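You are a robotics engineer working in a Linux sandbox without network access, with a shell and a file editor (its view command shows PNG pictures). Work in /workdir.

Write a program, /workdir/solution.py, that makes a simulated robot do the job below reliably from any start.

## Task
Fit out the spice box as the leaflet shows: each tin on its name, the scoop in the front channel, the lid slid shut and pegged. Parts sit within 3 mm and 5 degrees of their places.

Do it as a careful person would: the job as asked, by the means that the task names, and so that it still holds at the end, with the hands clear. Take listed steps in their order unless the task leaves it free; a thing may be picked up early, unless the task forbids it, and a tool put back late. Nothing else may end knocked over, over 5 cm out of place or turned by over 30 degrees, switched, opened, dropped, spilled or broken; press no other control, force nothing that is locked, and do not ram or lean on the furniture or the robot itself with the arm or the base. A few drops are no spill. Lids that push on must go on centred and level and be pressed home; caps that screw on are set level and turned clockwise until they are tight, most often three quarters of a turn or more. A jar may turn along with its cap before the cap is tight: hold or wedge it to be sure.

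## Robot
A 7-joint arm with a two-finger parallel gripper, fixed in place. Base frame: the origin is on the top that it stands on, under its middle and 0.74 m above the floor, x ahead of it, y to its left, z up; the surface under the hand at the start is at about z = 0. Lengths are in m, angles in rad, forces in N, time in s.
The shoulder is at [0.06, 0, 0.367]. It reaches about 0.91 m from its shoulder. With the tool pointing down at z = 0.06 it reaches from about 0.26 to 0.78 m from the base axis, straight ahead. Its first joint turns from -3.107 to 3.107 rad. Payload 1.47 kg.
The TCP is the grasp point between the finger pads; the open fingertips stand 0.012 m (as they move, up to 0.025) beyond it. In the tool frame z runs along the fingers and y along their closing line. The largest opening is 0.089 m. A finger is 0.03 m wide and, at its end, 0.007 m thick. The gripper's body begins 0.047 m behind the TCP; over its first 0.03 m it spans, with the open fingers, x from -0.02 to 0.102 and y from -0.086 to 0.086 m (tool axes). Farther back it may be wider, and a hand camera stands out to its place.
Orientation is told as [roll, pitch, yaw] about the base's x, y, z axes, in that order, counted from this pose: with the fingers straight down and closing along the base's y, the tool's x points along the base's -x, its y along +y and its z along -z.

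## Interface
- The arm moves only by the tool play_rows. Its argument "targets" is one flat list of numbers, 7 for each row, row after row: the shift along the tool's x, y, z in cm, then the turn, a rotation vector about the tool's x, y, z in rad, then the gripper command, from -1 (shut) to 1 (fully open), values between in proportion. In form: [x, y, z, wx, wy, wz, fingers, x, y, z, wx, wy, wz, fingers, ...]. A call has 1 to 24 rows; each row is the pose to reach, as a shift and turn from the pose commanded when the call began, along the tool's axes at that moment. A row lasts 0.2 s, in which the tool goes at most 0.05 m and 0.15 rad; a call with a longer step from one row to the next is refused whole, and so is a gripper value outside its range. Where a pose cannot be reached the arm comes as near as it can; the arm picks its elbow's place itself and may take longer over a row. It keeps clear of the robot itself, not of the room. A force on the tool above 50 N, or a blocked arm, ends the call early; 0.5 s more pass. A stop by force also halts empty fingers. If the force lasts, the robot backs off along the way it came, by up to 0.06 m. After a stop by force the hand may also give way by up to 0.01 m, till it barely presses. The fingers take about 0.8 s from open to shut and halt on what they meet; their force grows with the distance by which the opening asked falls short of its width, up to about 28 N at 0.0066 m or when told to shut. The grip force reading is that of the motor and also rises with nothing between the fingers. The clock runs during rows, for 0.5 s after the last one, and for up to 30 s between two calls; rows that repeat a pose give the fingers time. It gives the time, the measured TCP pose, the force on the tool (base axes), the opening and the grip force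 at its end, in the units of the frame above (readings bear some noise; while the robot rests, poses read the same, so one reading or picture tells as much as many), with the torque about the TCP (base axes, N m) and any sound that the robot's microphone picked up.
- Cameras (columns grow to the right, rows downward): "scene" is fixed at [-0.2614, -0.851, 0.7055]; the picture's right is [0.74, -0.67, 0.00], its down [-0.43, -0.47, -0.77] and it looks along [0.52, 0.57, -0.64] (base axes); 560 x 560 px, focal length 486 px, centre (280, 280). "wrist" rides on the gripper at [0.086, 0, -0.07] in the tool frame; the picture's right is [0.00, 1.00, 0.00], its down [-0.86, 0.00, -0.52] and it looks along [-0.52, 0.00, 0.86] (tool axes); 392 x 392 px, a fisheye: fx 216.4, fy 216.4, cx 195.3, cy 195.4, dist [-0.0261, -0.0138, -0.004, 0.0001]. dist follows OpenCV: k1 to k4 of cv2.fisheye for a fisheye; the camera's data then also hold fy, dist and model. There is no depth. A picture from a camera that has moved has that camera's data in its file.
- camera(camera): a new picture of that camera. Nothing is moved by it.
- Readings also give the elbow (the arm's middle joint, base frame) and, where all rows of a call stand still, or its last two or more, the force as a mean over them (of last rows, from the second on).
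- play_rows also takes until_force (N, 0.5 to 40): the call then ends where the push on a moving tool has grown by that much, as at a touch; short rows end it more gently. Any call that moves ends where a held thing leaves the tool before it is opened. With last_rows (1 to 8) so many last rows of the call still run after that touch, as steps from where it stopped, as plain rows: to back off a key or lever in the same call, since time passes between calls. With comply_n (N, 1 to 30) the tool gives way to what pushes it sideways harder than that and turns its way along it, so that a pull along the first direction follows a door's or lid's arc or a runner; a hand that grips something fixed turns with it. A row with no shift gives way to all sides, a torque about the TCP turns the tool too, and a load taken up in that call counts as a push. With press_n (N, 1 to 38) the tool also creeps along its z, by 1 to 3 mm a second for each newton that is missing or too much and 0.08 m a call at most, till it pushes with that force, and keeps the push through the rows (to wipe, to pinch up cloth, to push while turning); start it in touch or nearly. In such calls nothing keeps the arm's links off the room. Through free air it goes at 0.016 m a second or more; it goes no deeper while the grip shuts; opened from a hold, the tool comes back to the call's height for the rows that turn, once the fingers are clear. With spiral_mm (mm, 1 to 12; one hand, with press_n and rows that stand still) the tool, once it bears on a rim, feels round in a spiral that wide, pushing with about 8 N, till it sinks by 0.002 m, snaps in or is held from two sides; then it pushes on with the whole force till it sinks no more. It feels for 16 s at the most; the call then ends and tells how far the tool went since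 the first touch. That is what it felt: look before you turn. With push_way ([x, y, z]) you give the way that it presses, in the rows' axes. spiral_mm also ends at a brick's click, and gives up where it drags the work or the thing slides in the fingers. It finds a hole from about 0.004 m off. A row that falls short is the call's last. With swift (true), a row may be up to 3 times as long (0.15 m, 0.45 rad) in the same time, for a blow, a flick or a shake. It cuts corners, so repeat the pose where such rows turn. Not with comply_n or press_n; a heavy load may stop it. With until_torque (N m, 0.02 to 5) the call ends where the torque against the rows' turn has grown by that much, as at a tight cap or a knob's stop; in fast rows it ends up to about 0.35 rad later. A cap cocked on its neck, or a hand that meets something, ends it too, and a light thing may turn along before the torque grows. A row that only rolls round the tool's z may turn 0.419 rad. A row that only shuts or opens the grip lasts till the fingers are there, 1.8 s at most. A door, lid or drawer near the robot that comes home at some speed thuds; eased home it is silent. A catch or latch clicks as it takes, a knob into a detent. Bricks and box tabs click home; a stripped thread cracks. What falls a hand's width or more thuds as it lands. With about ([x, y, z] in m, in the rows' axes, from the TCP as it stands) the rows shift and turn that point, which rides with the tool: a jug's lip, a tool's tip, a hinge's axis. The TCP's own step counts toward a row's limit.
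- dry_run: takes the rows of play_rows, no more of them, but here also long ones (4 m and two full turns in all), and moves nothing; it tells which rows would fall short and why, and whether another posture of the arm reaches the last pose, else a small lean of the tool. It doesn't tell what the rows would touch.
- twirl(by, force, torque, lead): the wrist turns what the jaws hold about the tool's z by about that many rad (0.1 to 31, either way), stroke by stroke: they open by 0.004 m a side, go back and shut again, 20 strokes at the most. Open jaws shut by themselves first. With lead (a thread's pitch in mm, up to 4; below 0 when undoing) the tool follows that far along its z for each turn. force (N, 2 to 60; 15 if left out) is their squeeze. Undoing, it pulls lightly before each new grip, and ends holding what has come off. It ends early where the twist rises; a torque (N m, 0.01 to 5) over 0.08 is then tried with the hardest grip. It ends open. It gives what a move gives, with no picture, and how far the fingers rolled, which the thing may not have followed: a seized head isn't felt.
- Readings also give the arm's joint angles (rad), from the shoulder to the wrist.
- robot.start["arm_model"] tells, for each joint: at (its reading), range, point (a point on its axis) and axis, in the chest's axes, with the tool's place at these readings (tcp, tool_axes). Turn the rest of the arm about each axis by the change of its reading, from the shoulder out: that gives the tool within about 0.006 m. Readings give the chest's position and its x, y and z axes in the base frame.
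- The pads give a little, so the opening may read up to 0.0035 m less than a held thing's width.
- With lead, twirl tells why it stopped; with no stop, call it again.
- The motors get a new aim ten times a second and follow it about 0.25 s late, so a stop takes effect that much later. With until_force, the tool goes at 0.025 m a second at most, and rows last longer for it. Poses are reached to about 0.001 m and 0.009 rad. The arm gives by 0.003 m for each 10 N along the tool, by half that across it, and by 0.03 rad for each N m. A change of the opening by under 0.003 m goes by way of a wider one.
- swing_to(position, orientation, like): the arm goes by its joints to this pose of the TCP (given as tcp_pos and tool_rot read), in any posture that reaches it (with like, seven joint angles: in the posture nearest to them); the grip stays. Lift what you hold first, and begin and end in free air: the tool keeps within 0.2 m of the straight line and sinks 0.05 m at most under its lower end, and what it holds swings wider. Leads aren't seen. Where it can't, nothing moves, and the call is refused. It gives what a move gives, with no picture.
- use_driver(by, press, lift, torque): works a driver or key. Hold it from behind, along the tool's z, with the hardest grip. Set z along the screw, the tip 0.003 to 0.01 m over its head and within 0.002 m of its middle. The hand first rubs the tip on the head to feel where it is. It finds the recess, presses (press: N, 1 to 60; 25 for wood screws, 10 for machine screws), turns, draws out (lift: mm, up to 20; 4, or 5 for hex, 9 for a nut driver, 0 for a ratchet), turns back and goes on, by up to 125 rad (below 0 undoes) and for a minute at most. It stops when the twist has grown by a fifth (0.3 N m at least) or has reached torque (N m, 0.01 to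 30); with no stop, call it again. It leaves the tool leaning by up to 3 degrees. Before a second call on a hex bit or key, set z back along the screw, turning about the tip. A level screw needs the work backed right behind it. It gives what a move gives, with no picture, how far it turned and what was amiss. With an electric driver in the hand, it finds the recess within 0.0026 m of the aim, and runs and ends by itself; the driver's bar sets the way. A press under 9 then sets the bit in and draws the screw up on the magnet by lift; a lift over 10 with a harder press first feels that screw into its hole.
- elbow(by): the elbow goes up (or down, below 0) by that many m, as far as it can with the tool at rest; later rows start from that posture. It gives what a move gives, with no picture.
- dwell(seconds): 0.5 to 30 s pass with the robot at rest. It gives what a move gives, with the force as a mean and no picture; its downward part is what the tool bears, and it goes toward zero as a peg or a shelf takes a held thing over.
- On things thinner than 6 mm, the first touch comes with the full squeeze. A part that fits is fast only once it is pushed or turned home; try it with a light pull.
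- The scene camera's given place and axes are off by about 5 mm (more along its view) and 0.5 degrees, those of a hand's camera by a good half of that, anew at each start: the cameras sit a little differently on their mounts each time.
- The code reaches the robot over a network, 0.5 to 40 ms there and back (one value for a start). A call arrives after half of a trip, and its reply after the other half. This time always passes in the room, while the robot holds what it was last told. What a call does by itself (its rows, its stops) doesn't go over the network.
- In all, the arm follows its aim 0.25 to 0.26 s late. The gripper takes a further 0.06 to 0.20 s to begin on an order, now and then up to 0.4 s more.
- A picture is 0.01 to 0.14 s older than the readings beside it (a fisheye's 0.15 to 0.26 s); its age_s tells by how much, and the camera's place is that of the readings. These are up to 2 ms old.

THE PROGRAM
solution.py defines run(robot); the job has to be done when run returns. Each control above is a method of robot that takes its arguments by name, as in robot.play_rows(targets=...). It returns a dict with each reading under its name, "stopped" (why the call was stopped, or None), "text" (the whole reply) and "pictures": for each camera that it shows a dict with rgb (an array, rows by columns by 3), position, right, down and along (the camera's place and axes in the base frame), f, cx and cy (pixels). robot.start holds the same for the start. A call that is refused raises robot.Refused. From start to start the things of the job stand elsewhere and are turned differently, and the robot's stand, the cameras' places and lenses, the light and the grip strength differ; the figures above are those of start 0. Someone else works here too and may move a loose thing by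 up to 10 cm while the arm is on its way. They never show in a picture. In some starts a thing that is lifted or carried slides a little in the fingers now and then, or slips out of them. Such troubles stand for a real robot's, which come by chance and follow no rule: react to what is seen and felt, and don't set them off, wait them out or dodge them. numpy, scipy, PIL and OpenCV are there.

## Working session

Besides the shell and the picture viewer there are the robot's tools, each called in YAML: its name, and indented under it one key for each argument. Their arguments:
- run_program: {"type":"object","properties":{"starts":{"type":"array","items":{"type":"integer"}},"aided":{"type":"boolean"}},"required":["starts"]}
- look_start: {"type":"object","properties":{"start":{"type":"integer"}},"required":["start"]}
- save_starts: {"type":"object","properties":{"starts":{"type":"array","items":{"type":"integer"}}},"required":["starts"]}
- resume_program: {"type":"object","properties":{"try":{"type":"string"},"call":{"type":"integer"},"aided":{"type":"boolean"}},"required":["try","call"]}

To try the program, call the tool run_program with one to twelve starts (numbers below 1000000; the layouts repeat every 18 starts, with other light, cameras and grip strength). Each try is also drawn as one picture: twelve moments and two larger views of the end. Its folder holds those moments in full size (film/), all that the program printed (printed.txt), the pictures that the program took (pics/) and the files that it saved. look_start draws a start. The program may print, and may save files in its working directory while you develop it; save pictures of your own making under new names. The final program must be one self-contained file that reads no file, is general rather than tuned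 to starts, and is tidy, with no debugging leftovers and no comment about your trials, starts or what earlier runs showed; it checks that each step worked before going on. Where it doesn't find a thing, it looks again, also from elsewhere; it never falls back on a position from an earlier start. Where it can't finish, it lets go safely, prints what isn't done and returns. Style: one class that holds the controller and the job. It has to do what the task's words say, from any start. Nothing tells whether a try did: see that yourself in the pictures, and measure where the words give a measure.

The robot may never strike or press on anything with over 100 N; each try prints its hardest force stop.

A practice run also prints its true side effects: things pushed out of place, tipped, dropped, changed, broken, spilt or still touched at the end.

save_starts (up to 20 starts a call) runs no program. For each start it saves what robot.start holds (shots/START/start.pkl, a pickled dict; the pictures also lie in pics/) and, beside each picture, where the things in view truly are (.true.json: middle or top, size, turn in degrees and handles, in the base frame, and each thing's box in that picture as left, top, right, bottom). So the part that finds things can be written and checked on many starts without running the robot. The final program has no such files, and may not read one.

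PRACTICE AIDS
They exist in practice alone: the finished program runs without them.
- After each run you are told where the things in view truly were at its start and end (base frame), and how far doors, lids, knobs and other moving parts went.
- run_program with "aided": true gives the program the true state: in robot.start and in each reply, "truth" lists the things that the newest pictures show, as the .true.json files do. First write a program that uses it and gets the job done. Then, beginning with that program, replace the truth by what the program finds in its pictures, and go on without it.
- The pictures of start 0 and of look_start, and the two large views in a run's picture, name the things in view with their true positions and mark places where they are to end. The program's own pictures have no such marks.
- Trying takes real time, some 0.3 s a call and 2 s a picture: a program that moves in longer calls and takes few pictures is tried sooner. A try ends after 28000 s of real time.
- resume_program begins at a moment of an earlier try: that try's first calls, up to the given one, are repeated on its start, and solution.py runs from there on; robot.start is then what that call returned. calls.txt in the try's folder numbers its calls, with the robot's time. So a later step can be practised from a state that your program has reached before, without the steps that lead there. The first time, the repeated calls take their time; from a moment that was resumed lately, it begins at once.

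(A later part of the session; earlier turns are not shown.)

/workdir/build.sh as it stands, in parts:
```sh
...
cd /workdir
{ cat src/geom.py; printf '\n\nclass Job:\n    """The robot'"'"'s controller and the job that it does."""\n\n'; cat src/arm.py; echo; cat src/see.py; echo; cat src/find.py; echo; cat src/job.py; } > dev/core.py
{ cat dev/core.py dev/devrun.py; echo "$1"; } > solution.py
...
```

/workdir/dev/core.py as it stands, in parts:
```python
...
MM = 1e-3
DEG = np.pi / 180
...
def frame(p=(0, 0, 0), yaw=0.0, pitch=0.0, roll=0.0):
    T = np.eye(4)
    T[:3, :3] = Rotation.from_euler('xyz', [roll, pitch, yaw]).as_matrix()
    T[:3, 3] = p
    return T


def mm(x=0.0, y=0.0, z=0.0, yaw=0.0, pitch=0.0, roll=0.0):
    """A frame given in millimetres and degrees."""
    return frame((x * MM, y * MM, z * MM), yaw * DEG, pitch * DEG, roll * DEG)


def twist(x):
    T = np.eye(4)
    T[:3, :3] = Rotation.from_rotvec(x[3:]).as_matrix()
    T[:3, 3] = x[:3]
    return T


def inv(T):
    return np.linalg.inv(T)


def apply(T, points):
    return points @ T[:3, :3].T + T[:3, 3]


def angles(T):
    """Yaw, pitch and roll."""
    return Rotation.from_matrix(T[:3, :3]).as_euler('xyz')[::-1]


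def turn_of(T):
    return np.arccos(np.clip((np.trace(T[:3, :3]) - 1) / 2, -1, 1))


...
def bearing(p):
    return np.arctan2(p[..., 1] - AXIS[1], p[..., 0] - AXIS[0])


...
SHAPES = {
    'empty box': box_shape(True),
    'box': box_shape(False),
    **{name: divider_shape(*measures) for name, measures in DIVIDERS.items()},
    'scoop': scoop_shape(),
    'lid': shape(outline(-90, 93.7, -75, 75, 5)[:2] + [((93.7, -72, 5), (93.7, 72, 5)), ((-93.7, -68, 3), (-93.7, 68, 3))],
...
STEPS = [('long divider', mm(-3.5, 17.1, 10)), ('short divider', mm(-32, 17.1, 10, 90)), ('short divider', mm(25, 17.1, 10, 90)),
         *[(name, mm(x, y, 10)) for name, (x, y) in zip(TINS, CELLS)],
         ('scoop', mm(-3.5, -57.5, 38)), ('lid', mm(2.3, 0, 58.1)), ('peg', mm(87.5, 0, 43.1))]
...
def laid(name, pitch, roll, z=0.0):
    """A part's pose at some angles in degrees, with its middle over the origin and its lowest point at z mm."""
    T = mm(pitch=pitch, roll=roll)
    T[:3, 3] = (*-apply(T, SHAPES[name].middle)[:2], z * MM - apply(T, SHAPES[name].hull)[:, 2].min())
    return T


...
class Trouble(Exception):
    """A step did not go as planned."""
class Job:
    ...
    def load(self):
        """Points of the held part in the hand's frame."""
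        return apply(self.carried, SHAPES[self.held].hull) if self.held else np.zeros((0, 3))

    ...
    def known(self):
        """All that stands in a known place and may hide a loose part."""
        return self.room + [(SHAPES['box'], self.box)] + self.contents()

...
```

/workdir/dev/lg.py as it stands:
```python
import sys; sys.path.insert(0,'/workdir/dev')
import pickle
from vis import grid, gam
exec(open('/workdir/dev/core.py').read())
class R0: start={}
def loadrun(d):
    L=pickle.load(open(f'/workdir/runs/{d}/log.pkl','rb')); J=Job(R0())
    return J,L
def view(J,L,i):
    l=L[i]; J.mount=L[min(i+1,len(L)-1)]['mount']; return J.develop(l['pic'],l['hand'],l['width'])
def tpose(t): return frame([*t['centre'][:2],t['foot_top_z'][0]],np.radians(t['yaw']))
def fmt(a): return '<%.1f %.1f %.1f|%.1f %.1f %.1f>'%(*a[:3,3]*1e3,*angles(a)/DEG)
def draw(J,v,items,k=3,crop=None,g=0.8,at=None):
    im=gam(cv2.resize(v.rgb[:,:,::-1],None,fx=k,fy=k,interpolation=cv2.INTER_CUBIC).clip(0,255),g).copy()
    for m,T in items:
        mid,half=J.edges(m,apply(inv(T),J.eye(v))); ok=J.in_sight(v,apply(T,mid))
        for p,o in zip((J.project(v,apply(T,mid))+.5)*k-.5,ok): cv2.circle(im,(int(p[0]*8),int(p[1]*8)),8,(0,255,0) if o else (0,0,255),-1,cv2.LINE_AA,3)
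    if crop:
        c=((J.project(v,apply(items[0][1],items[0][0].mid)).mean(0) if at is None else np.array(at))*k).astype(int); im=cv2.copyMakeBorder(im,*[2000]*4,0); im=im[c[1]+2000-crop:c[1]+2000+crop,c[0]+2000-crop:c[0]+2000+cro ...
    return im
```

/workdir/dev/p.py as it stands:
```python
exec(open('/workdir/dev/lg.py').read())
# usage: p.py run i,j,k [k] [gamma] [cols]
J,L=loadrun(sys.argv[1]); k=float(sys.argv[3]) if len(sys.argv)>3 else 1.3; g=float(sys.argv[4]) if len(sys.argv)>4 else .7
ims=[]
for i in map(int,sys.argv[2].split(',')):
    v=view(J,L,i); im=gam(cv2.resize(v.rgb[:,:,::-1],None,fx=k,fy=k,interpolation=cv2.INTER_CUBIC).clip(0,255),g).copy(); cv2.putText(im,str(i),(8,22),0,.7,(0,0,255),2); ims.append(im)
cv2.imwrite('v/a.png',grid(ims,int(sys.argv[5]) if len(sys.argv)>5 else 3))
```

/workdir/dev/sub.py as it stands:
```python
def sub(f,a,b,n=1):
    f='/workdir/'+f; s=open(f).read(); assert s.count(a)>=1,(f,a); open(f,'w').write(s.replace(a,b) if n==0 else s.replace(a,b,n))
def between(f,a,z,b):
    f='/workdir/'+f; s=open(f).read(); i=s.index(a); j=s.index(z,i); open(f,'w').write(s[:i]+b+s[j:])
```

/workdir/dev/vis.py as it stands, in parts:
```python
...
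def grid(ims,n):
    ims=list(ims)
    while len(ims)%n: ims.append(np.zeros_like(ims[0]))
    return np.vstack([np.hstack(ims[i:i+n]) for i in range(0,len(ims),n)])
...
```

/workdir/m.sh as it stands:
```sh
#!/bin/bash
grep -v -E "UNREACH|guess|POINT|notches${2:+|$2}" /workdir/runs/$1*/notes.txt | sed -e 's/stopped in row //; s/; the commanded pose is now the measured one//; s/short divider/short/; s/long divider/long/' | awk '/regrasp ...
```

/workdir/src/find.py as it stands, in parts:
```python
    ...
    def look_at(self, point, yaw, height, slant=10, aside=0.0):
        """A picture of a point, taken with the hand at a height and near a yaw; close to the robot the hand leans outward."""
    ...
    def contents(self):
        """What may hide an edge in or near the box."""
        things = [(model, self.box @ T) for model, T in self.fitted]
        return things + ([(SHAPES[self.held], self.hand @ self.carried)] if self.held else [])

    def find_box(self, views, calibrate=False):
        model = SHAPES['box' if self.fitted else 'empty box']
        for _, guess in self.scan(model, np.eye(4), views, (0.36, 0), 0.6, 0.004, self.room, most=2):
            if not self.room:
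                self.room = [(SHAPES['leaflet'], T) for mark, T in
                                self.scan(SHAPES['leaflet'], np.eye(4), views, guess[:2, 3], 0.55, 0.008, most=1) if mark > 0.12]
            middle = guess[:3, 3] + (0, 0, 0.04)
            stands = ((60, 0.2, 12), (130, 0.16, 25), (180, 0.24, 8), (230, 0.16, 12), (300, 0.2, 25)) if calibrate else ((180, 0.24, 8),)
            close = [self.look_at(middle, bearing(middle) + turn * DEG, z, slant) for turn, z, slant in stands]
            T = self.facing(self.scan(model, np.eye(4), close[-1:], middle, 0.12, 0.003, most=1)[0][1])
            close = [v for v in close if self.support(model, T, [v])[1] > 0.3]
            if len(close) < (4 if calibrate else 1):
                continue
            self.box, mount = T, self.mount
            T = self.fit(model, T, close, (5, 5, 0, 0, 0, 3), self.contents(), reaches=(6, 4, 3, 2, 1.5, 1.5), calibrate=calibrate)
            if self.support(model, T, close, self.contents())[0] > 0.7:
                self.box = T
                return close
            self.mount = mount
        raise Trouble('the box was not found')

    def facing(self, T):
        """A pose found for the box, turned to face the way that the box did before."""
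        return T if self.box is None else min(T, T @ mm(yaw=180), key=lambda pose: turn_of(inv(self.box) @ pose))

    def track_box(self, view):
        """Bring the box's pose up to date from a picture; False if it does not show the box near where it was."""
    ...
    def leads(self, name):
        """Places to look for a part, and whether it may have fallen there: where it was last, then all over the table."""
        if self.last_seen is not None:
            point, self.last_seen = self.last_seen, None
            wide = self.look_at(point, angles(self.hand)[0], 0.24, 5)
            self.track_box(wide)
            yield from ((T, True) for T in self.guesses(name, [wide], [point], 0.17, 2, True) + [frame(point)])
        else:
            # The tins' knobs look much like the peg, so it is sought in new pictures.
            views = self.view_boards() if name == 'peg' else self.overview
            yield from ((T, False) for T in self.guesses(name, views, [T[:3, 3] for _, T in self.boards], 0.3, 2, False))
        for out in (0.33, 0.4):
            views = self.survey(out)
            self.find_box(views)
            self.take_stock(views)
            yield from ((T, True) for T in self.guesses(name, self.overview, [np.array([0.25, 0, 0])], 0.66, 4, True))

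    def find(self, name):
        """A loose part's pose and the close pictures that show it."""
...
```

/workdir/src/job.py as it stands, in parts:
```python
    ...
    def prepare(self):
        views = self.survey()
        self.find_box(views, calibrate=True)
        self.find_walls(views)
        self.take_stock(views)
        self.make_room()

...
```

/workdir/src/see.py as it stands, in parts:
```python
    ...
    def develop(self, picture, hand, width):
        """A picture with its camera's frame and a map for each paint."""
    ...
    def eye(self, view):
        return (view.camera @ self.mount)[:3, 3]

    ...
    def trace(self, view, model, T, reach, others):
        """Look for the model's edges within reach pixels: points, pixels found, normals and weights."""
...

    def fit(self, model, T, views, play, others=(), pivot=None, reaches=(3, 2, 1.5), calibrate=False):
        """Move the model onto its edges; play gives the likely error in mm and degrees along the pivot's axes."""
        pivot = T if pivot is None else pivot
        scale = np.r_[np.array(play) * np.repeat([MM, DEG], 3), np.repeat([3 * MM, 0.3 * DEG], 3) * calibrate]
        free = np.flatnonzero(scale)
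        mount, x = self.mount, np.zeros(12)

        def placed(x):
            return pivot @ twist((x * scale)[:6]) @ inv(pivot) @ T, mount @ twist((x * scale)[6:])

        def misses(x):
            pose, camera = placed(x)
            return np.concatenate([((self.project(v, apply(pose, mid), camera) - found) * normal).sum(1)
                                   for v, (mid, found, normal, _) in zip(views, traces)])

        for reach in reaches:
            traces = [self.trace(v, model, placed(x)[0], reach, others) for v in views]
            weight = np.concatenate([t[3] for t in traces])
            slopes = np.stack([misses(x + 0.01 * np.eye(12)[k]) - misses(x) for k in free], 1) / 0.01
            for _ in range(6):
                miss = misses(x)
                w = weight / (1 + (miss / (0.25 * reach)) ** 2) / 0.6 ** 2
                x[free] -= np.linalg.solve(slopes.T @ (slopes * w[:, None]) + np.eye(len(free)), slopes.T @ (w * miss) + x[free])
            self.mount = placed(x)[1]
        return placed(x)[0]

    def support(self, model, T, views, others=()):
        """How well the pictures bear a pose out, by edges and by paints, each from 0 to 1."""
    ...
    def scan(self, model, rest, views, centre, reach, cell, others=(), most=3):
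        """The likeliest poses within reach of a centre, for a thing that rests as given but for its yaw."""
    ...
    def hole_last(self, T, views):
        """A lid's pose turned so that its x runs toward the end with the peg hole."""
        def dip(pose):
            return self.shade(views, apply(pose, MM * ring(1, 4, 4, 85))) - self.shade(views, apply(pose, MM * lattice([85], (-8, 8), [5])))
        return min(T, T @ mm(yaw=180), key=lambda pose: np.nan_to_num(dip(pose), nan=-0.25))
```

```bash
cd /workdir; python - <<'E'
exec(open('/workdir/dev/sub.py').read())
sub('src/see.py','''    def fit(self, model, T, views, play, others=(), pivot=None, reaches=(3, 2, 1.5), calibrate=False):
        """Move the model onto its edges; play gives the likely error in mm and degrees along the pivot's axes."""
        pivot = T if pivot is None else pivot
        scale = np.r_[np.array(play) * np.repeat([MM, DEG], 3), np.repeat([3 * MM, 0.3 * DEG], 3) * calibrate]
''','''    def fit(self, model, T, views, play, others=(), pivot=None, reaches=(3, 2, 1.5), singly=()):
        """Move the model onto its edges; play gives the likely error in mm and degrees along the pivot's axes.

        Given the poses that each view shows singly, the camera's mount is corrected until they agree.
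        """
        pivot = T if pivot is None else pivot
        scale = np.r_[play, np.array([4, 4, 7, 0.4, 0.4, 0.4]) * bool(singly)] * np.tile(np.repeat([MM, DEG], 3), 2)
''')
sub('src/see.py',"""            traces = [self.trace(v, model, placed(x)[0], reach, others) for v in views]
""","""            traces = [self.trace(v, model, pose, reach, others) for v, pose in zip(views, singly or [placed(x)[0]] * len(views))]
""")
sub('src/see.py',"            self.mount = placed(x)[1]\n","            self.mount, singly = placed(x)[1], ()\n")
between('src/find.py',"    def find_box(","    def facing(",'''    def box_alone(self, model, view, middle):
        """The box's pose as one picture shows it, whatever the error in the camera's mount."""
        T = self.scan(model, np.eye(4), [view], middle, 0.12, 0.003, most=1)[0][1]
        ray = self.eye(view) - T[:3, 3]
        fits = [self.fit(model, frame(ray / ray[2] * rise * MM) @ T, [view], (5, 5, 5, 0.5, 0.5, 3), reaches=(4, 3, 2, 1.5)) for rise in range(-16, 17, 8)]
        return max(fits, key=lambda pose: self.support(model, pose, [view])[0])

    def calibrate(self, middle):
        """Correct the camera's mount by pictures of the empty box from all round; returns the box's pose and the pictures."""
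        model = SHAPES['empty box']
        views = [self.look_at(middle, bearing(middle) + turn * DEG, z, slant)
                 for turn, z, slant in ((60, 0.2, 12), (130, 0.16, 25), (180, 0.24, 8), (230, 0.16, 12), (300, 0.2, 25))]
        poses = [self.box_alone(model, view, middle) for view in views]
        agree = [k for k, T in enumerate(poses) if np.linalg.norm((T - poses[-1])[:2, 3]) < 0.035 and turn_of(inv(T) @ poses[-1]) < 0.07]
        if len(agree) < 4:
            raise Trouble('the pictures of the box do not agree')
        views, level = [views[k] for k in agree], frame(poses[-1][:3, 3] * (1, 1, 0), angles(poses[-1])[0])
        return self.fit(model, level, views, (10, 10, 0, 0, 0, 3), reaches=(3, 3, 2, 1.5, 1.5), singly=[poses[k] for k in agree]), views

    def find_box(self, views):
        """Find the box in a survey and measure its pose from close by; the first time, the camera is calibrated on it."""
        model = SHAPES['box' if self.fitted else 'empty box']
        for _, guess in self.scan(model, np.eye(4), views, (0.36, 0), 0.6, 0.004, self.room, most=2):
            if not self.room:
                self.room = [(SHAPES['leaflet'], T) for mark, T in
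                             self.scan(SHAPES['leaflet'], np.eye(4), views, guess[:2, 3], 0.55, 0.008, most=1) if mark > 0.12]
            middle, before = guess[:3, 3] + (0, 0, 0.04), (self.box, self.mount)
            if self.box is None:
                self.box, close = self.calibrate(middle)
            else:
                self.box = self.facing(guess)
                close = [self.look_at(middle, bearing(middle) + np.pi, 0.24, 8)]
                self.track_box(close[0])
            if self.support(model, self.box, close, self.contents())[0] > 0.7:
                return
            self.box, self.mount = before
        raise Trouble('the box was not found')

''')
sub('src/find.py',"return T if self.box is None else min(T, T @ mm(yaw=180)","return min(T, T @ mm(yaw=180)")
sub('src/job.py',"self.find_box(views, calibrate=True)","self.find_box(views)")
E
./build.sh; cat > dev/c1.py <<'E'
exec(open('/workdir/dev/lg.py').read())
import glob,time
rng=np.random.default_rng(int(sys.argv[2]))
for d in sorted(glob.glob('/workdir/runs/'+sys.argv[1])):
    run=d.split('/')[-1]; J,L=loadrun(run); model=SHAPES['empty box']
    V=[J.develop(l['pic'],l['hand'],l['width']) for l in L[4:9]]
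    b=[t for t in L[5]['truth'] if t['name']=='spice box'][0]; out=[]
    for k in range(int(sys.argv[3])):
        J.mount=twist(np.r_[rng.normal(0,1,3)*(3,3,6)*MM,rng.normal(0,.3*DEG,3)]) if k else np.eye(4)
        it=iter(V); J.look_at=lambda *a:next(it); t0=time.time()
        try: T,vs=J.calibrate(np.array(b['centre'])+(.005,-.005,0))
        except Trouble as e: out.append('FAIL'); continue
        out.append('%d %.2f (%.1f %.1f) '%(len(vs),J.support(model,T,vs)[0],*(T[:2,3]-b['centre'][:2])*1e3)+(fmt(J.mount) if k==0 else ''))
    print(run,*out,'%.0fs'%(time.time()-t0))
E
python dev/c1.py '038_*' 0 4
```

```text
038_start36 5 0.95 (0.9 -1.1) <0.5 -0.4 1.2|0.3 0.1 -0.1> 5 0.95 (0.9 -1.1)  5 0.95 (0.9 -1.1)  5 0.95 (0.9 -1.1)  3s
038_start42 5 0.97 (0.4 -1.3) <3.0 1.3 -9.5|0.0 0.5 -0.3> 5 0.96 (0.4 -1.3)  5 0.97 (0.4 -1.3)  5 0.97 (0.4 -1.3)  4s
038_start43 5 0.96 (-0.9 0.7) <-3.6 -1.6 9.1|-0.1 -0.0 -0.8> 5 0.96 (-0.9 0.7)  5 0.96 (-0.9 0.7)  5 0.96 (-0.9 0.7)  4s
038_start44 5 0.97 (0.9 1.1) <-0.0 2.6 5.7|-0.5 0.0 -0.3> 5 0.97 (0.9 1.1)  5 0.97 (0.9 1.1)  5 0.97 (0.9 1.1)  5s
038_start48 5 0.99 (-0.2 -1.3) <-0.0 -2.8 -2.9|0.0 0.3 -0.2> 5 0.99 (-0.2 -1.3)  5 0.99 (-0.2 -1.3)  5 0.99 (-0.2 -1.3)  3s
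038_start49 5 0.98 (-0.5 -1.3) <2.1 0.8 2.8|-0.2 0.4 -0.2> 5 0.98 (-0.5 -1.3)  5 0.98 (-0.5 -1.3)  5 0.98 (-0.5 -1.3)  4s
038_start50 5 0.99 (-0.4 0.8) <-1.4 0.9 -4.0|-0.4 -0.0 -0.4> 5 0.99 (-0.4 0.8)  5 0.99 (-0.4 0.8)  5 0.99 (-0.4 0.8)  4s
038_start53 5 0.98 (-0.1 0.6) <-1.1 0.3 0.3|0.0 0.0 -0.2> 5 0.98 (-0.1 0.6)  5 0.98 (-0.1 0.6)  5 0.98 (-0.1 0.6)  3s
```

```bash
cd /workdir; grep guess runs/038_start42/notes.txt | head -3; cat > /tmp/t.py <<'E'
exec(open('/workdir/dev/lg.py').read())
J,L=loadrun('038_start42'); m=SHAPES['long divider']
v=view(J,L,23); T=mm(289,-214.6,10,45)
T2=J.fit(m,T,[v],(1,1,0,0,0,1),reaches=(2,1.5)); print(fmt(T2),J.support(m,T2,[v]),J.support(m,mm(295.1,-214.1,10,45.6),[v]),J.support(m,mm(264,-325.3,10,45.6),[v]), np.round(apply(inv(T),J.eye(v))*1e3))
J.box=L[23]['box']
for ms,G in J.scan(m,laid('long divider',0,0,10),[v],np.array([.29,-.214]),.025,.0013,J.known(),most=3): print(ms,fmt(G))
ims=[draw(J,v,[],k=2),draw(J,v,[(m,T2)],k=4,crop=392)]
cv2.imwrite('v/a.png',grid(ims,2))
E
python /tmp/t.py
```

```text
 149 c100 v22 guess long divider 0.61 <291.5 -217.1 10.0|45.0 0.0 0.0>
 149 c100 v22 guess long divider 0.4 <270.5 -241.1 10.0|42.2 0.0 0.0>
 207 c135 v26 guess long divider 0.33 <347.1 128.3 10.0|50.6 0.0 0.0>
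<288.9 -215.1 10.0|45.1 0.0 0.0> (np.float32(0.88900477), np.float32(0.63001144)) (np.float32(0.4914307), np.float32(0.88642496)) (np.float32(0.6596994), np.float32(0.7372684)) [ 35. -47. 218.]
0.4833667576313019 <293.9 -215.3 10.0|45.3 0.0 0.0>
0.30843207240104675 <270.5 -238.7 10.0|36.7 0.0 0.0>
0.24951522052288055 <314.7 -193.2 10.0|46.5 0.0 0.0>
```

View /workdir/v/a.png

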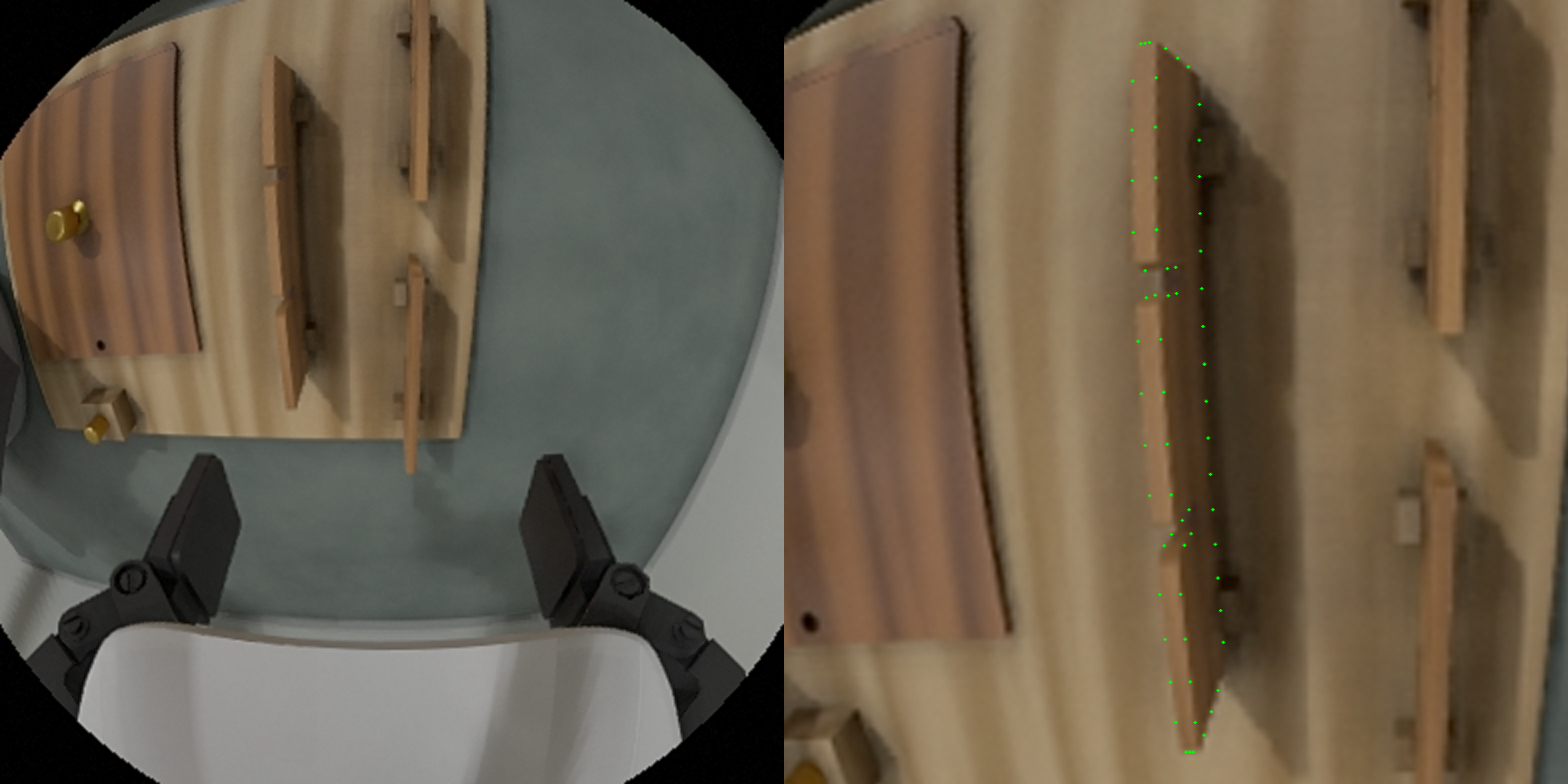

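```bash
cd /workdir; grep -v -E "UNREACH|POINT|notches" runs/038_start36/notes.txt | awk '$1>170 && $1<420' | sed 's/short divider/short/' | cut -c1-130; echo; ./m.sh 038_start48 | sed -n '15,32p' | cut -c1-130; echo; ./m.sh 038_start50 | sed -n '5,32p'| cut -c1-140
```

```text
 181 c116 v18 grip short 0.005 <-0.1 -0.3 -0.1|-0.0 0.2 -0.1> False
 189 c122 v19 truth [0.2 0.5 0.3] tilt 0 exp 0 w 5.0
 201 c129 v19 wall -0.3 -0.1
 207 c134 v19 down short <-0.5 -0.4 37.4|-0.0 0.2 0.2>
 212 c136 v19 home <-0.6 0.0 -0.4|0.0 -0.2 -0.1>
 218 c143 v20 seated short 0.91 0.74 <-0.1 -0.1 -0.2|0.1 0.0 0.0>
 218 c143 v20 guess short 0.38 <362.1 -286.9 10.0|90.0 0.0 0.0>
 218 c143 v20 guess short 0.37 <360.0 -502.0 10.0|90.0 0.0 0.0>
 229 c146 v21 spot short 0.0 <351.0 -275.5 0.0|90.4 0.0 0.0>
 229 c146 v21 spot short 0.0 <350.7 -330.7 0.0|88.7 0.0 0.0>
 242 c155 v24 spot short 0.37 <348.8 -273.0 10.0|90.1 0.0 0.0>
 242 c155 v24 inspect short 0.47 <349.5 -277.7 62.1|90.2 0.3 -178.2>
 282 c163 v24 hook <316.8 -289.4 81.4|-160.0 -15.0 0.0> <317.0 -289.4 81.1|-160.0 -14.9 0.0>
 289 c169 v25 guess short 0.36 <344.4 -327.1 10.0|90.0 0.0 0.0>
 289 c169 v25 guess short 0.36 <296.4 -219.1 10.0|175.9 0.0 0.0>
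 302 c179 v28 spot short 0.33 <351.1 -332.6 10.0|89.9 0.0 0.0>
 302 c179 v28 inspect short 0.39 <351.5 -332.9 8.2|89.6 12.3 -0.6>
 341 c186 v28 hook <330.3 -328.2 78.6|180.0 0.0 0.0> <330.6 -328.5 78.6|179.9 0.1 0.3>
 352 c192 v29 guess short 0.36 <367.3 -496.2 10.0|90.0 0.0 0.0>
 352 c192 v29 guess short 0.35 <355.3 -334.2 10.0|90.0 0.0 0.0>
 365 c201 v32 spot short 0.66 <362.0 -502.8 10.0|90.0 0.0 0.0>
 365 c202 v32 take short 0.1 <362.0 -480.8 60.0|90.0 0.0 0.0>
 378 c206 v33 spot short 0.73 <362.0 -502.8 10.0|-90.1 0.0 0.0>
 392 c214 v33 grip short 0.0048 <-0.1 0.2 0.3|0.1 0.0 -0.1> False
 401 c221 v34 truth [0.6 0.  0.2] tilt 0 exp 0 w 4.8
 413 c228 v34 wall 0.1 0.1

 229 c119 v20 standing 0.15364471 <345.5 161.6 81.5|117.8 -76.8 88.8>
 244 c132 v24 spot long 0.39 <338.4 272.0 10.0|117.5 0.0 0.0>
 244 c132 v24 inspect long 0.46 <338.2 272.0 16.5|116.5 -6.5 3.4>
 291 c142 v24 hook <317.5 270.4 85.5|180.0 0.0 0.0> <316.6 269.3 85.1|179.9 -0.2 0.3>
 315 c158 v28 spot long 0.47 <386.0 277.9 10.0|109.5 0.0 0.0>
 315 c158 v28 inspect long 0.53 <385.2 280.5 54.3|109.5 0.2 -177.8>
 361 c167 v28 hook <421.4 280.2 70.7|-0.0 0.0 0.0> <421.1 280.5 70.8|0.0 -0.6 0.0>
 388 c184 v32 spot long 0.29 <340.8 270.3 10.0|118.2 0.0 0.0>
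 388 c184 v32 inspect long 0.47 <341.9 269.7 80.2|115.8 -1.0 -176.5>
 434 c194 v32 hook <367.5 269.5 97.7|-0.0 0.0 0.0> <368.4 269.5 96.9|0.0 -0.2 -0.2>
 460 c210 v36 spot long 0.33 <258.7 231.6 10.0|111.5 0.0 0.0>
 460 c210 v36 inspect long 0.38 <246.1 228.3 17.2|-65.5 6.1 -1.3>
 460 c211 v36 take long 0.0 <249.3 224.0 66.9|-65.5 6.1 -1.3>
 496 c215 v37 spot long 0.38 <246.0 228.3 17.2|-65.4 6.1 -1.3>
 515 c225 v37 grip long 0.0058 <-0.6 -0.8 -0.2|-0.2 -0.1 0.2> False
 521 c231 v38 truth [137.5  54.1 -40.6] tilt 103 exp 0 w 5.8
 525 c234 v39 truth [ 178.    53.3 -172.5] tilt 95 exp 0 w 5.8
 531 c237 v40 truth [ 183.2   52.3 -252.8] tilt 95 exp 0 w 5.8

 115 c64 v14 TROUBLE the long slipped out of the fingers
 116 c65 v14 STOP 1: the held thing left the tool <289.3 246.0 145.5|-76.6 0.3 0.2>
 132 c78 v18 spot long 0.26 <300.2 235.3 12.4|-93.5 0.0 90.0>
 132 c78 v18 inspect long 0.56 <299.6 242.5 47.5|-94.0 -10.5 118.0>
 132 c78 v18 regrasp 7.9 <-21.7 11.1 16.1|8.8 4.7 -117.7> 0.0411 0.0531 #1
 176 c88 v18 grip long 0.0049 <0.2 0.4 -0.1|0.3 -0.0 -0.5> False q [ 0.4  0.5  0.5  2.4 -0.7  0.8 -0. ]
 176 c88 v18 TROUBLE the fingers did not close on the long
 198 c106 v22 spot long 0.56 <279.5 237.1 10.0|86.0 0.0 0.0>
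 198 c106 v22 inspect long 0.56 <279.5 237.1 10.0|86.0 0.0 0.0>
 198 c106 v22 regrasp 6.0 <-21.0 0.0 -2.1|0.0 30.0 180.0> 0.0048 0.0168 #1
 247 c117 v22 grip long 0.0051 <0.3 0.0 -0.3|-0.2 0.2 0.4> False q [0.5 0.3 0.1 2.7 2.1 0.4 0.2]
 250 c121 v22 park 5.5 4.8 <206.8 153.9 81.0|-166.7 78.0 90.0> <211.5 153.0 101.2|-96.6 58.1 -23.2>
 278 c132 v22 laid <211.3 155.7 85.7|-168.8 78.2 88.2> q [ 1.9 -0.6 -2.1  2.9  0.7  0.7 -2.6]
 296 c144 v24 standing 0.47738176986702185 <210.9 155.8 82.4|-166.9 77.9 89.3>
 296 c144 v24 regrasp 2.2 <-65.3 0.0 32.7|180.0 40.0 0.0> 0.0048 0.0248 #1
 319 c153 v24 grip long 0.005 <0.2 0.1 0.3|-0.3 -0.0 -0.2> False q [ 1.1  0.3  0.1  2.4 -0.4  1.3 -0.5]
 322 c157 v24 park 0.6 1.9 <20.0 520.0 0.0|-160.0 0.0 0.0> <81.7 542.4 32.9|20.0 40.0 -0.0>
 351 c166 v24 laid <19.8 520.1 0.9|-160.2 -0.0 0.1> q [ 1.4  1.  -0.1  1.4  0.7  1.2 -2.6]
 376 c184 v28 spot long 0.15 <203.6 322.3 0.0|12.6 0.0 0.0>
 376 c184 v28 inspect long 0.29 <170.3 338.8 133.4|102.8 -35.7 0.6>
 417 c193 v31 spot long 0.05 <193.2 339.5 10.0|177.6 0.0 0.0>
 417 c193 v31 inspect long 0.2 <174.6 335.7 68.7|177.0 -37.2 25.8>
 452 c202 v34 spot long 0.87 <18.6 520.8 0.0|19.6 0.0 0.0>
 452 c203 v34 take long 0.1 <18.6 520.8 50.0|-160.4 0.0 0.0>
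 466 c207 v35 spot long 0.88 <18.5 520.8 0.0|19.6 0.0 0.0>
 476 c212 v35 grip long 0.0046 <0.3 0.3 0.1|-0.1 0.0 -0.1> False
 485 c218 v36 truth [ 0.3 -0.2  0.5] tilt 0 exp 0 w 4.6
 496 c224 v36 wall -0.1 0.9
```

```bash
cd /workdir; ./m.sh 038_start49 | awk '($1>590 && $1<740) || $1>1090' | cut -c1-150; echo; ./m.sh 038_start50 | awk '$1>1080 && $1<1290' | cut -c1-170; python - <<'E'
import pickle
L=pickle.load(open('/workdir/runs/038_start48/log.pkl','rb'))
for i in (19,20,21): print(i,[(t['centre'],t['tilt'],t['foot_top_z']) for t in L[i]['truth'] if 'long' in t['name']])
E
```

```text
 600 c415 v68 truth [-1.  -0.   0.4] tilt 1 exp 0 w 14.1
 600 c415 v68 hold cumin 0.73 <0.1 0.3 -0.4|0.0 0.7 0.7> 0.75 <0.1 0.3 -0.3|0.0 0.9 0.6>
 612 c421 v68 down cumin <0.9 1.2 -0.4|-0.0 -0.2 0.2>
 630 c438 v69 seated cumin 0.68 0.57 <1.6 1.0 0.1|-0.0 0.0 0.0>
 639 c445 v69 TROUBLE the fingers met something on their way to the cumin
 659 c460 v73 spot cumin 0.53 <378.2 227.2 10.0|0.0 0.0 0.0>
 659 c460 v73 inspect cumin 0.53 <378.2 227.2 10.0|0.0 0.0 0.0>
 659 c460 v73 regrasp 2.7 <-2.7 -2.7 65.8|-135.0 -20.0 0.0> 0.014 0.0205 #1
 703 c468 v73 grip cumin 0.0135 <0.0 -0.0 -0.3|-0.2 0.2 -0.2> False q [ 0.8  0.4 -0.2  2.4  0.8  0.6  0.6]
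 705 c472 v73 park 0.2 0.4 <580.0 140.0 0.0|-140.0 0.0 0.0> <580.3 143.9 65.5|85.0 -19.8 0.0>
 721 c476 v73 laid <581.0 140.0 -0.2|-140.0 -0.2 0.2> q [ 0.5  0.7 -0.4  1.9  1.   0.7  1.1]
1114 c759 v109 spot peg 0.84 <258.8 -99.0 10.0|0.0 0.0 0.0>
1114 c760 v109 take peg 0.0 <258.8 -99.0 58.0|80.0 0.0 0.0>
1117 c764 v110 spot peg 0.86 <258.0 -97.7 10.0|0.0 0.0 0.0>
1130 c772 v110 grip peg 0.014 <-0.3 -0.2 -0.1|0.3 0.2 0.1> False
1132 c774 v110 STOP 1: the force on the tool passed its limit at 50 N (the readings are from after the stop) <257.0 -98.2 71.4|80.3 0.4 0.0>
1132 c774 v110 TROUBLE the peg slipped out of the fingers
1132 c775 v110 STOP 1: the held thing left the tool <257.0 -98.3 71.8|80.2 0.4 0.0>
1152 c790 v114 spot peg 0.66 <258.6 -99.0 10.0|0.0 0.0 0.0>
1152 c791 v114 take peg 0.0 <258.6 -99.0 58.0|-160.0 0.0 0.0>
1157 c795 v115 spot peg 0.62 <258.7 -98.9 10.0|0.0 0.0 0.0>
1172 c806 v115 grip peg 0.0138 <-0.2 -0.4 -0.5|-0.2 -0.1 -0.0> False
1174 c808 v115 STOP 2: the held thing left the tool <259.6 -98.9 83.6|-160.2 -0.1 0.2>
1174 c808 v115 TROUBLE the peg slipped out of the fingers
1193 c824 v119 spot peg 0.66 <258.8 -99.4 10.0|0.0 0.0 0.0>
1193 c825 v119 take peg 0.0 <258.8 -99.4 58.0|-160.0 0.0 0.0>
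1198 c829 v120 spot peg 0.66 <258.8 -99.4 10.0|0.0 0.0 0.0>
1213 c839 v120 grip peg 0.0139 <0.0 -0.3 0.6|0.3 0.1 -0.3> False
1220 c845 v121 truth [-0.5 -0.2  1.1] tilt 0 exp 0 w 13.9
1220 c845 v121 hold peg 0.93 <0.0 0.1 1.4|-0.0 -0.1 -0.0> 0.93 <0.0 0.1 1.4|-0.0 -0.1 -0.0>
1237 c857 v121 down peg <-0.1 -0.1 12.0|0.3 0.2 -0.3>
1240 c859 v121 peg <-0.1 0.4 0.1|0.1 0.1 0.0> [0.9, 0.0, 0.5]
1252 c868 v121 press -0.9 [0. 0. 0.] [0.0, 0.8, 0.1]

1088 c643 v77 spot lid 0.69 <261.1 -1.4 10.0|71.9 0.0 0.0>
1100 c649 v77 grip lid 0.0208 <-0.2 0.3 0.1|-0.2 0.0 0.1> False
1118 c659 v78 truth [-3.1  0.5 -0.1] tilt 1 exp 0 w 20.8
1118 c659 v78 hold lid 0.37 <-0.2 -0.2 -1.5|0.4 -0.7 -0.3> 0.55 <-1.0 -0.3 -3.4|-0.1 7.7 -1.5>
1124 c662 v78 porch <173.9 2.1 11.0|-0.1 -3.7 0.2> [1.8, -3.0, 0.0]
1132 c667 v79 truth [ 2.6 -0.1  2.8] tilt 2 exp 0 w 20.8
1132 c667 v79 hold lid 0.28 <-0.3 -0.3 0.7|-0.5 -0.2 -0.9> 0.39 <-2.4 -0.1 -9.0|0.8 8.1 1.6>
1132 c667 v79 entered <136.2 -3.7 -0.2|-0.7 -0.7 -0.9> [1.6, -6.6, 0.5]
1139 c671 v80 truth [3.5 0.5 3.3] tilt 2 exp 1 w 20.8
1139 c671 v80 slide <75.8 -1.0 -1.5|-0.2 -0.6 -0.3> <274.0 240.6 0.0|-76.8 0.0 0.0> [2.0, -7.0, -0.6]
1147 c675 v81 truth [5.6 0.9 2.8] tilt 3 exp 1 w 20.8
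1147 c675 v81 slide <17.4 -0.4 -0.5|-0.1 -0.7 -0.5> <274.0 240.6 0.0|-76.8 0.0 0.0> [1.7, -8.2, 0.0]
1152 c679 v82 truth [6.2 0.1 3. ] tilt 3 exp 1 w 20.8
1152 c679 v82 slide <-3.8 0.0 -0.8|-0.2 -0.7 -0.5> <274.0 240.6 0.0|-76.8 0.0 0.0> [1.1, -8.2, 0.8]
1175 c695 v86 seated lid 0.24 0.13 <9.0 -0.1 -0.2|-1.0 0.0 0.0>
1175 c695 v86 TROUBLE the lid is not in its place
1193 c709 v90 spot lid 0.27 <278.1 224.4 10.0|-43.0 0.0 0.0>
1193 c709 v90 inspect lid 0.84 <275.2 232.2 39.1|-47.3 15.8 11.3>
1193 c710 v90 take lid 4.3 <276.6 220.3 73.0|162.4 -8.2 -17.6>
1222 c714 v91 spot lid 0.86 <275.1 232.4 39.1|-47.2 15.8 11.3>
1239 c721 v91 grip lid 0.0211 <-0.6 0.4 -0.0|0.1 -0.3 -0.2> False q [ 0.8  0.2  0.   2.7  1.6  0.3 -0.5]
1250 c729 v92 truth [-6.2 -0.3 -1.4] tilt 2 exp 0 w 21.1
1250 c729 v92 hold lid 0.18 <-0.4 0.3 1.5|0.1 0.6 -1.4> 0.46 <-0.5 1.2 -6.9|2.8 8.7 1.4>
1256 c732 v93 truth [-5.7 -1.3  5.4] tilt 2 exp 9 w 21.1
1263 c736 v94 truth [-5.6 -0.6  5.4] tilt 10 exp 0 w 21.1
1263 c736 v94 hold lid 0.47 <-0.0 0.4 0.3|0.2 0.4 -0.9> 0.48 <-0.6 -0.1 -9.4|0.1 5.2 -0.2>
1280 c740 v94 TROUBLE the arm did not get to [0.073 0.212 0.116]: 4: the force on the tool changed by as much as was asked; the commanded pose now lies on the row's line,
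1281 c742 v94 park 0.0 1.1 <0.0 540.0 0.0|0.0 0.0 0.0> <2.9 543.2 42.3|-152.9 -9.5 0.1>
19 [([0.365, 0.172, 0.081], 90, [0.0, 0.162])]
20 [([0.365, 0.172, 0.081], 90, [0.0, 0.162])]
21 [([0.365, 0.172, 0.081], 90, [0.0, 0.162])]
```

```bash
cd /workdir; python dev/p.py 038_start50 77,78,79,80,82,86 1.15 0.7 3; python - <<'E'
import pickle
L=pickle.load(open('/workdir/runs/038_start50/log.pkl','rb'))
for i in (77,78,79,80,81,82,83): print(i,[(t['centre'],t['yaw'],t['tilt'],t['foot_top_z']) for t in L[i]['truth'] if t['name'] in('sliding lid','spice box')], (L[i]['hand'][:3,3]*1e3).round(1))
E
```

```text
77 [([0.274, 0.239, 0.035], -77.0, 0, [0.0, 0.069]), ([0.261, -0.002, 0.024], 72.0, 0, [0.01, 0.037])] [260.1  -1.4 106.6]
78 [([0.274, 0.239, 0.035], -77.0, 0, [0.0, 0.069]), ([0.317, 0.056, 0.088], -71.0, 1, [0.073, 0.103])] [317.3  53.1 110.7]
79 [([0.265, 0.245, 0.035], -82.0, 0, [0.0, 0.069]), ([0.303, 0.103, 0.074], -50.0, 2, [0.056, 0.092])] [301.7 108.3  96.5]
80 [([0.255, 0.301, 0.035], -82.0, 0, [0.0, 0.069]), ([0.292, 0.162, 0.074], -47.0, 2, [0.056, 0.091])] [290.  168.   95.8]
81 [([0.247, 0.356, 0.035], -84.0, 0, [0.0, 0.069]), ([0.28, 0.217, 0.075], -47.0, 3, [0.055, 0.095])] [277.2 225.1  96.8]
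82 [([0.245, 0.376, 0.035], -84.0, 0, [0.0, 0.069]), ([0.275, 0.237, 0.075], -47.0, 3, [0.055, 0.094])] [272.8 245.8  96.5]
83 [([0.245, 0.376, 0.035], -84.0, 0, [0.0, 0.069]), ([0.276, 0.226, 0.052], -47.0, 20, [0.0, 0.105])] [287.3 181.  190.1]
```

View /workdir/v/a.png

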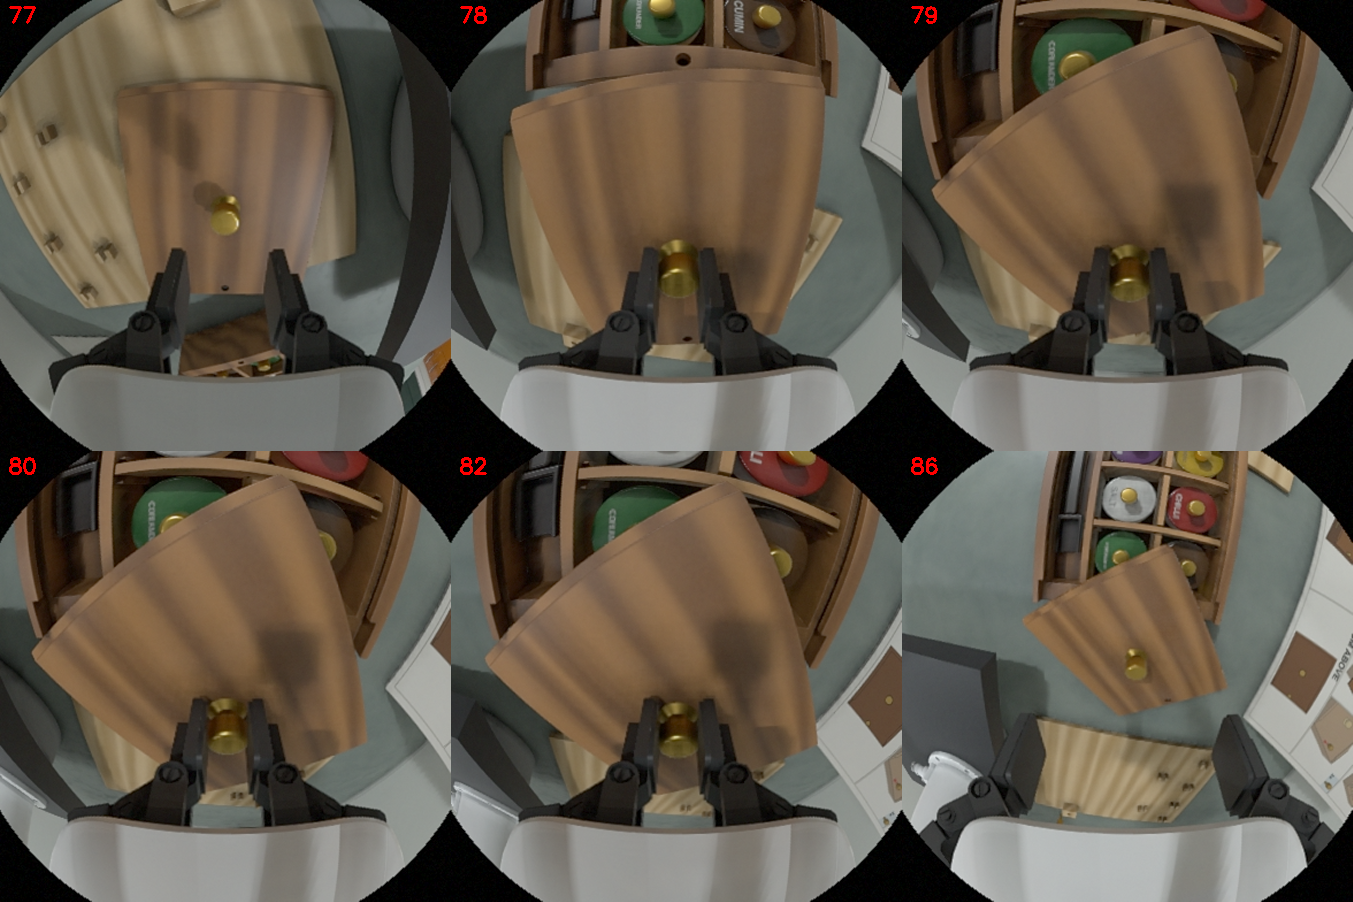

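```bash
cd /workdir; grep -h -E "hold lid|slide|entered" runs/03[18]_start{5,9,16,36,49,53}/notes.txt 2>/dev/null | cut -d' ' -f2- | sed -e 's/ <[-0-9. ]*0.0|[-0-9.]* -*0.0 -*0.0>//' | awk '/hold/{print $4,$5,$6,$7,$8,$9,$10,$11,$12,$13} /slide|entered/{printf "%s %s%s%s; ",$3=="slide"?"s":$3,$(NF-2),$(NF-1),$NF}' | cut -c1-200; cat > /tmp/t.py <<'E'
exec(open('/workdir/dev/lg.py').read())
J,L=loadrun('038_start50')
for i in range(82,96): print(i,fmt(L[i]['box']),[(t['centre'][:2],t['yaw']) for t in L[i]['truth'] if t['name']=='spice box'])
J,L=loadrun('038_start49')
print([(t['name'],t['centre'],t['yaw']) for t in L[69]['truth'] if t['name'] in('spice box','cumin tin')],fmt(L[70]['box']),fmt(L[70]['box']@STEPS[5][1]))
E
python /tmp/t.py
```

```text
hold lid 0.76 <0.9 0.9 0.3|0.2 -0.1 -0.1> 0.76 <0.9
hold lid 0.64 <-0.3 -0.0 -0.1|-0.4 0.6 -0.7> 0.69 <-0.4
v65 [0.7,-0.2,-1.9]; v66 [-0.8,-0.3,0.7]; v67 [-0.2,0.4,-0.3]; v68 [0.7,-6.1,-0.1]; hold lid 0.8 <0.7 0.1 0.3|0.0 -0.6 -0.1> 0.8 <0.7
hold lid 0.7 <1.9 -0.9 -0.3|-0.2 0.1 0.2> 0.7 <1.9
v56 [0.7,0.2,-1.1]; v57 [-0.1,0.5,-1.3]; v58 [0.3,0.1,-0.1]; v59 [0.8,-0.4,-0.1]; hold lid 0.74 <0.2 0.4 -0.4|0.1 -0.6 -0.8> 0.75 <0.1
hold lid 0.51 <0.2 0.4 -0.4|-0.9 -1.6 -0.9> 0.69 <0.7
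v63 [0.9,1.4,-0.6]; v64 [0.6,0.8,-1.1]; v65 [3.0,2.3,-0.8]; v66 [4.3,-2.0,-1.4]; lid 0.74 <0.4 0.1 0.0|0.1 0.2 0.2> 0.76 <0.4 0.1
lid 0.72 <0.4 0.2 0.0|0.2 0.9 0.3> 0.72 <0.4 0.2
entered [0.3,-0.7,-0.9]; s [-1.1,0.5,-0.5]; s [-0.7,-0.3,-1.4]; s [-0.2,-3.9,-1.2]; s [1.0,-3.7,-0.3]; lid 0.71 <-0.6 0.2 0.3|-0.1 -0.3 0.1> 0.75 <-0.8 0.2
lid 0.77 <1.2 -0.2 -0.2|0.3 0.4 -0.0> 0.77 <1.2 -0.2
entered [-1.9,-0.5,-1.5]; s [0.5,1.8,0.3]; s [0.5,0.7,-0.9]; s [0.8,-3.0,-1.9]; hold lid 0.71 0.71 <0.3 -0.6 0.0|0.1 0.0 0.0> 
hold lid 0.67 <0.5 0.0 0.0|-0.5 0.6 -0.5> 0.67 <0.5
v62 [-0.6,0.0,-1.1]; v63 [-1.3,0.8,-0.6]; v64 [0.5,0.1,-1.1]; v65 [-1.0,-4.9,1.0]; 
82 <274.0 240.6 0.0|-76.8 0.0 0.0> [([0.245, 0.376], -84.0)]
83 <274.0 240.6 0.0|-76.8 0.0 0.0> [([0.245, 0.376], -84.0)]
84 <274.0 240.6 0.0|-76.8 0.0 0.0> [([0.245, 0.376], -84.0)]
85 <274.0 240.6 0.0|-76.8 0.0 0.0> [([0.245, 0.376], -84.0)]
86 <251.2 312.9 0.0|-84.2 0.0 0.0> [([0.245, 0.376], -84.0)]
87 <251.0 315.0 0.0|-84.3 0.0 0.0> [([0.245, 0.376], -84.0)]
88 <251.0 315.0 0.0|-84.3 0.0 0.0> [([0.245, 0.376], -84.0)]
89 <251.0 315.0 0.0|-84.3 0.0 0.0> [([0.245, 0.376], -84.0)]
90 <251.0 315.0 0.0|-84.3 0.0 0.0> [([0.245, 0.376], -84.0)]
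91 <251.0 315.0 0.0|-84.3 0.0 0.0> [([0.245, 0.376], -84.0)]
92 <251.0 315.0 0.0|-84.3 0.0 0.0> [([0.245, 0.376], -84.0)]
93 <251.0 315.0 0.0|-84.3 0.0 0.0> [([0.245, 0.376], -84.0)]
94 <259.6 343.3 0.0|-81.9 0.0 0.0> [([0.245, 0.376], -84.0)]
95 <267.3 231.8 0.0|-175.0 0.0 0.0> [([0.245, 0.376], -84.0)]
[('spice box', [0.328, 0.279, 0.035], -86.0), ('cumin tin', [0.378, 0.228, 0.033], -86.0)] <327.4 278.4 0.0|-85.6 0.0 0.0> <377.0 228.5 10.0|-85.6 0.0 0.0>
```

```bash
cd /workdir; cat > /tmp/t.py <<'E'
exec(open('/workdir/dev/lg.py').read())
J,L=loadrun('038_start48'); m=SHAPES['long divider']; ims=[]
T=mm(345.5,161.6,81.5,117.8,-76.8,88.8); print(apply(T,m.middle))
for i in (19,20):
    v=view(J,L,i); J.box=L[i+1]['box']; print(J.support(m,T,[v],J.known()),fmt(v.hand)); ims.append(draw(J,v,[(m,T)],k=1.8))
cv2.imwrite('v/a.png',grid(ims,2))
E
python /tmp/t.py
```

```text
[0.36516572 0.17146147 0.08160521]
(np.float32(0.7924238), np.float32(0.18190275)) <354.9 177.1 202.3|159.1 0.0 0.4>
(np.float32(0.87151194), np.float64(0.5952009953446691)) <365.1 160.1 202.8|-100.7 -0.1 -0.1>
```

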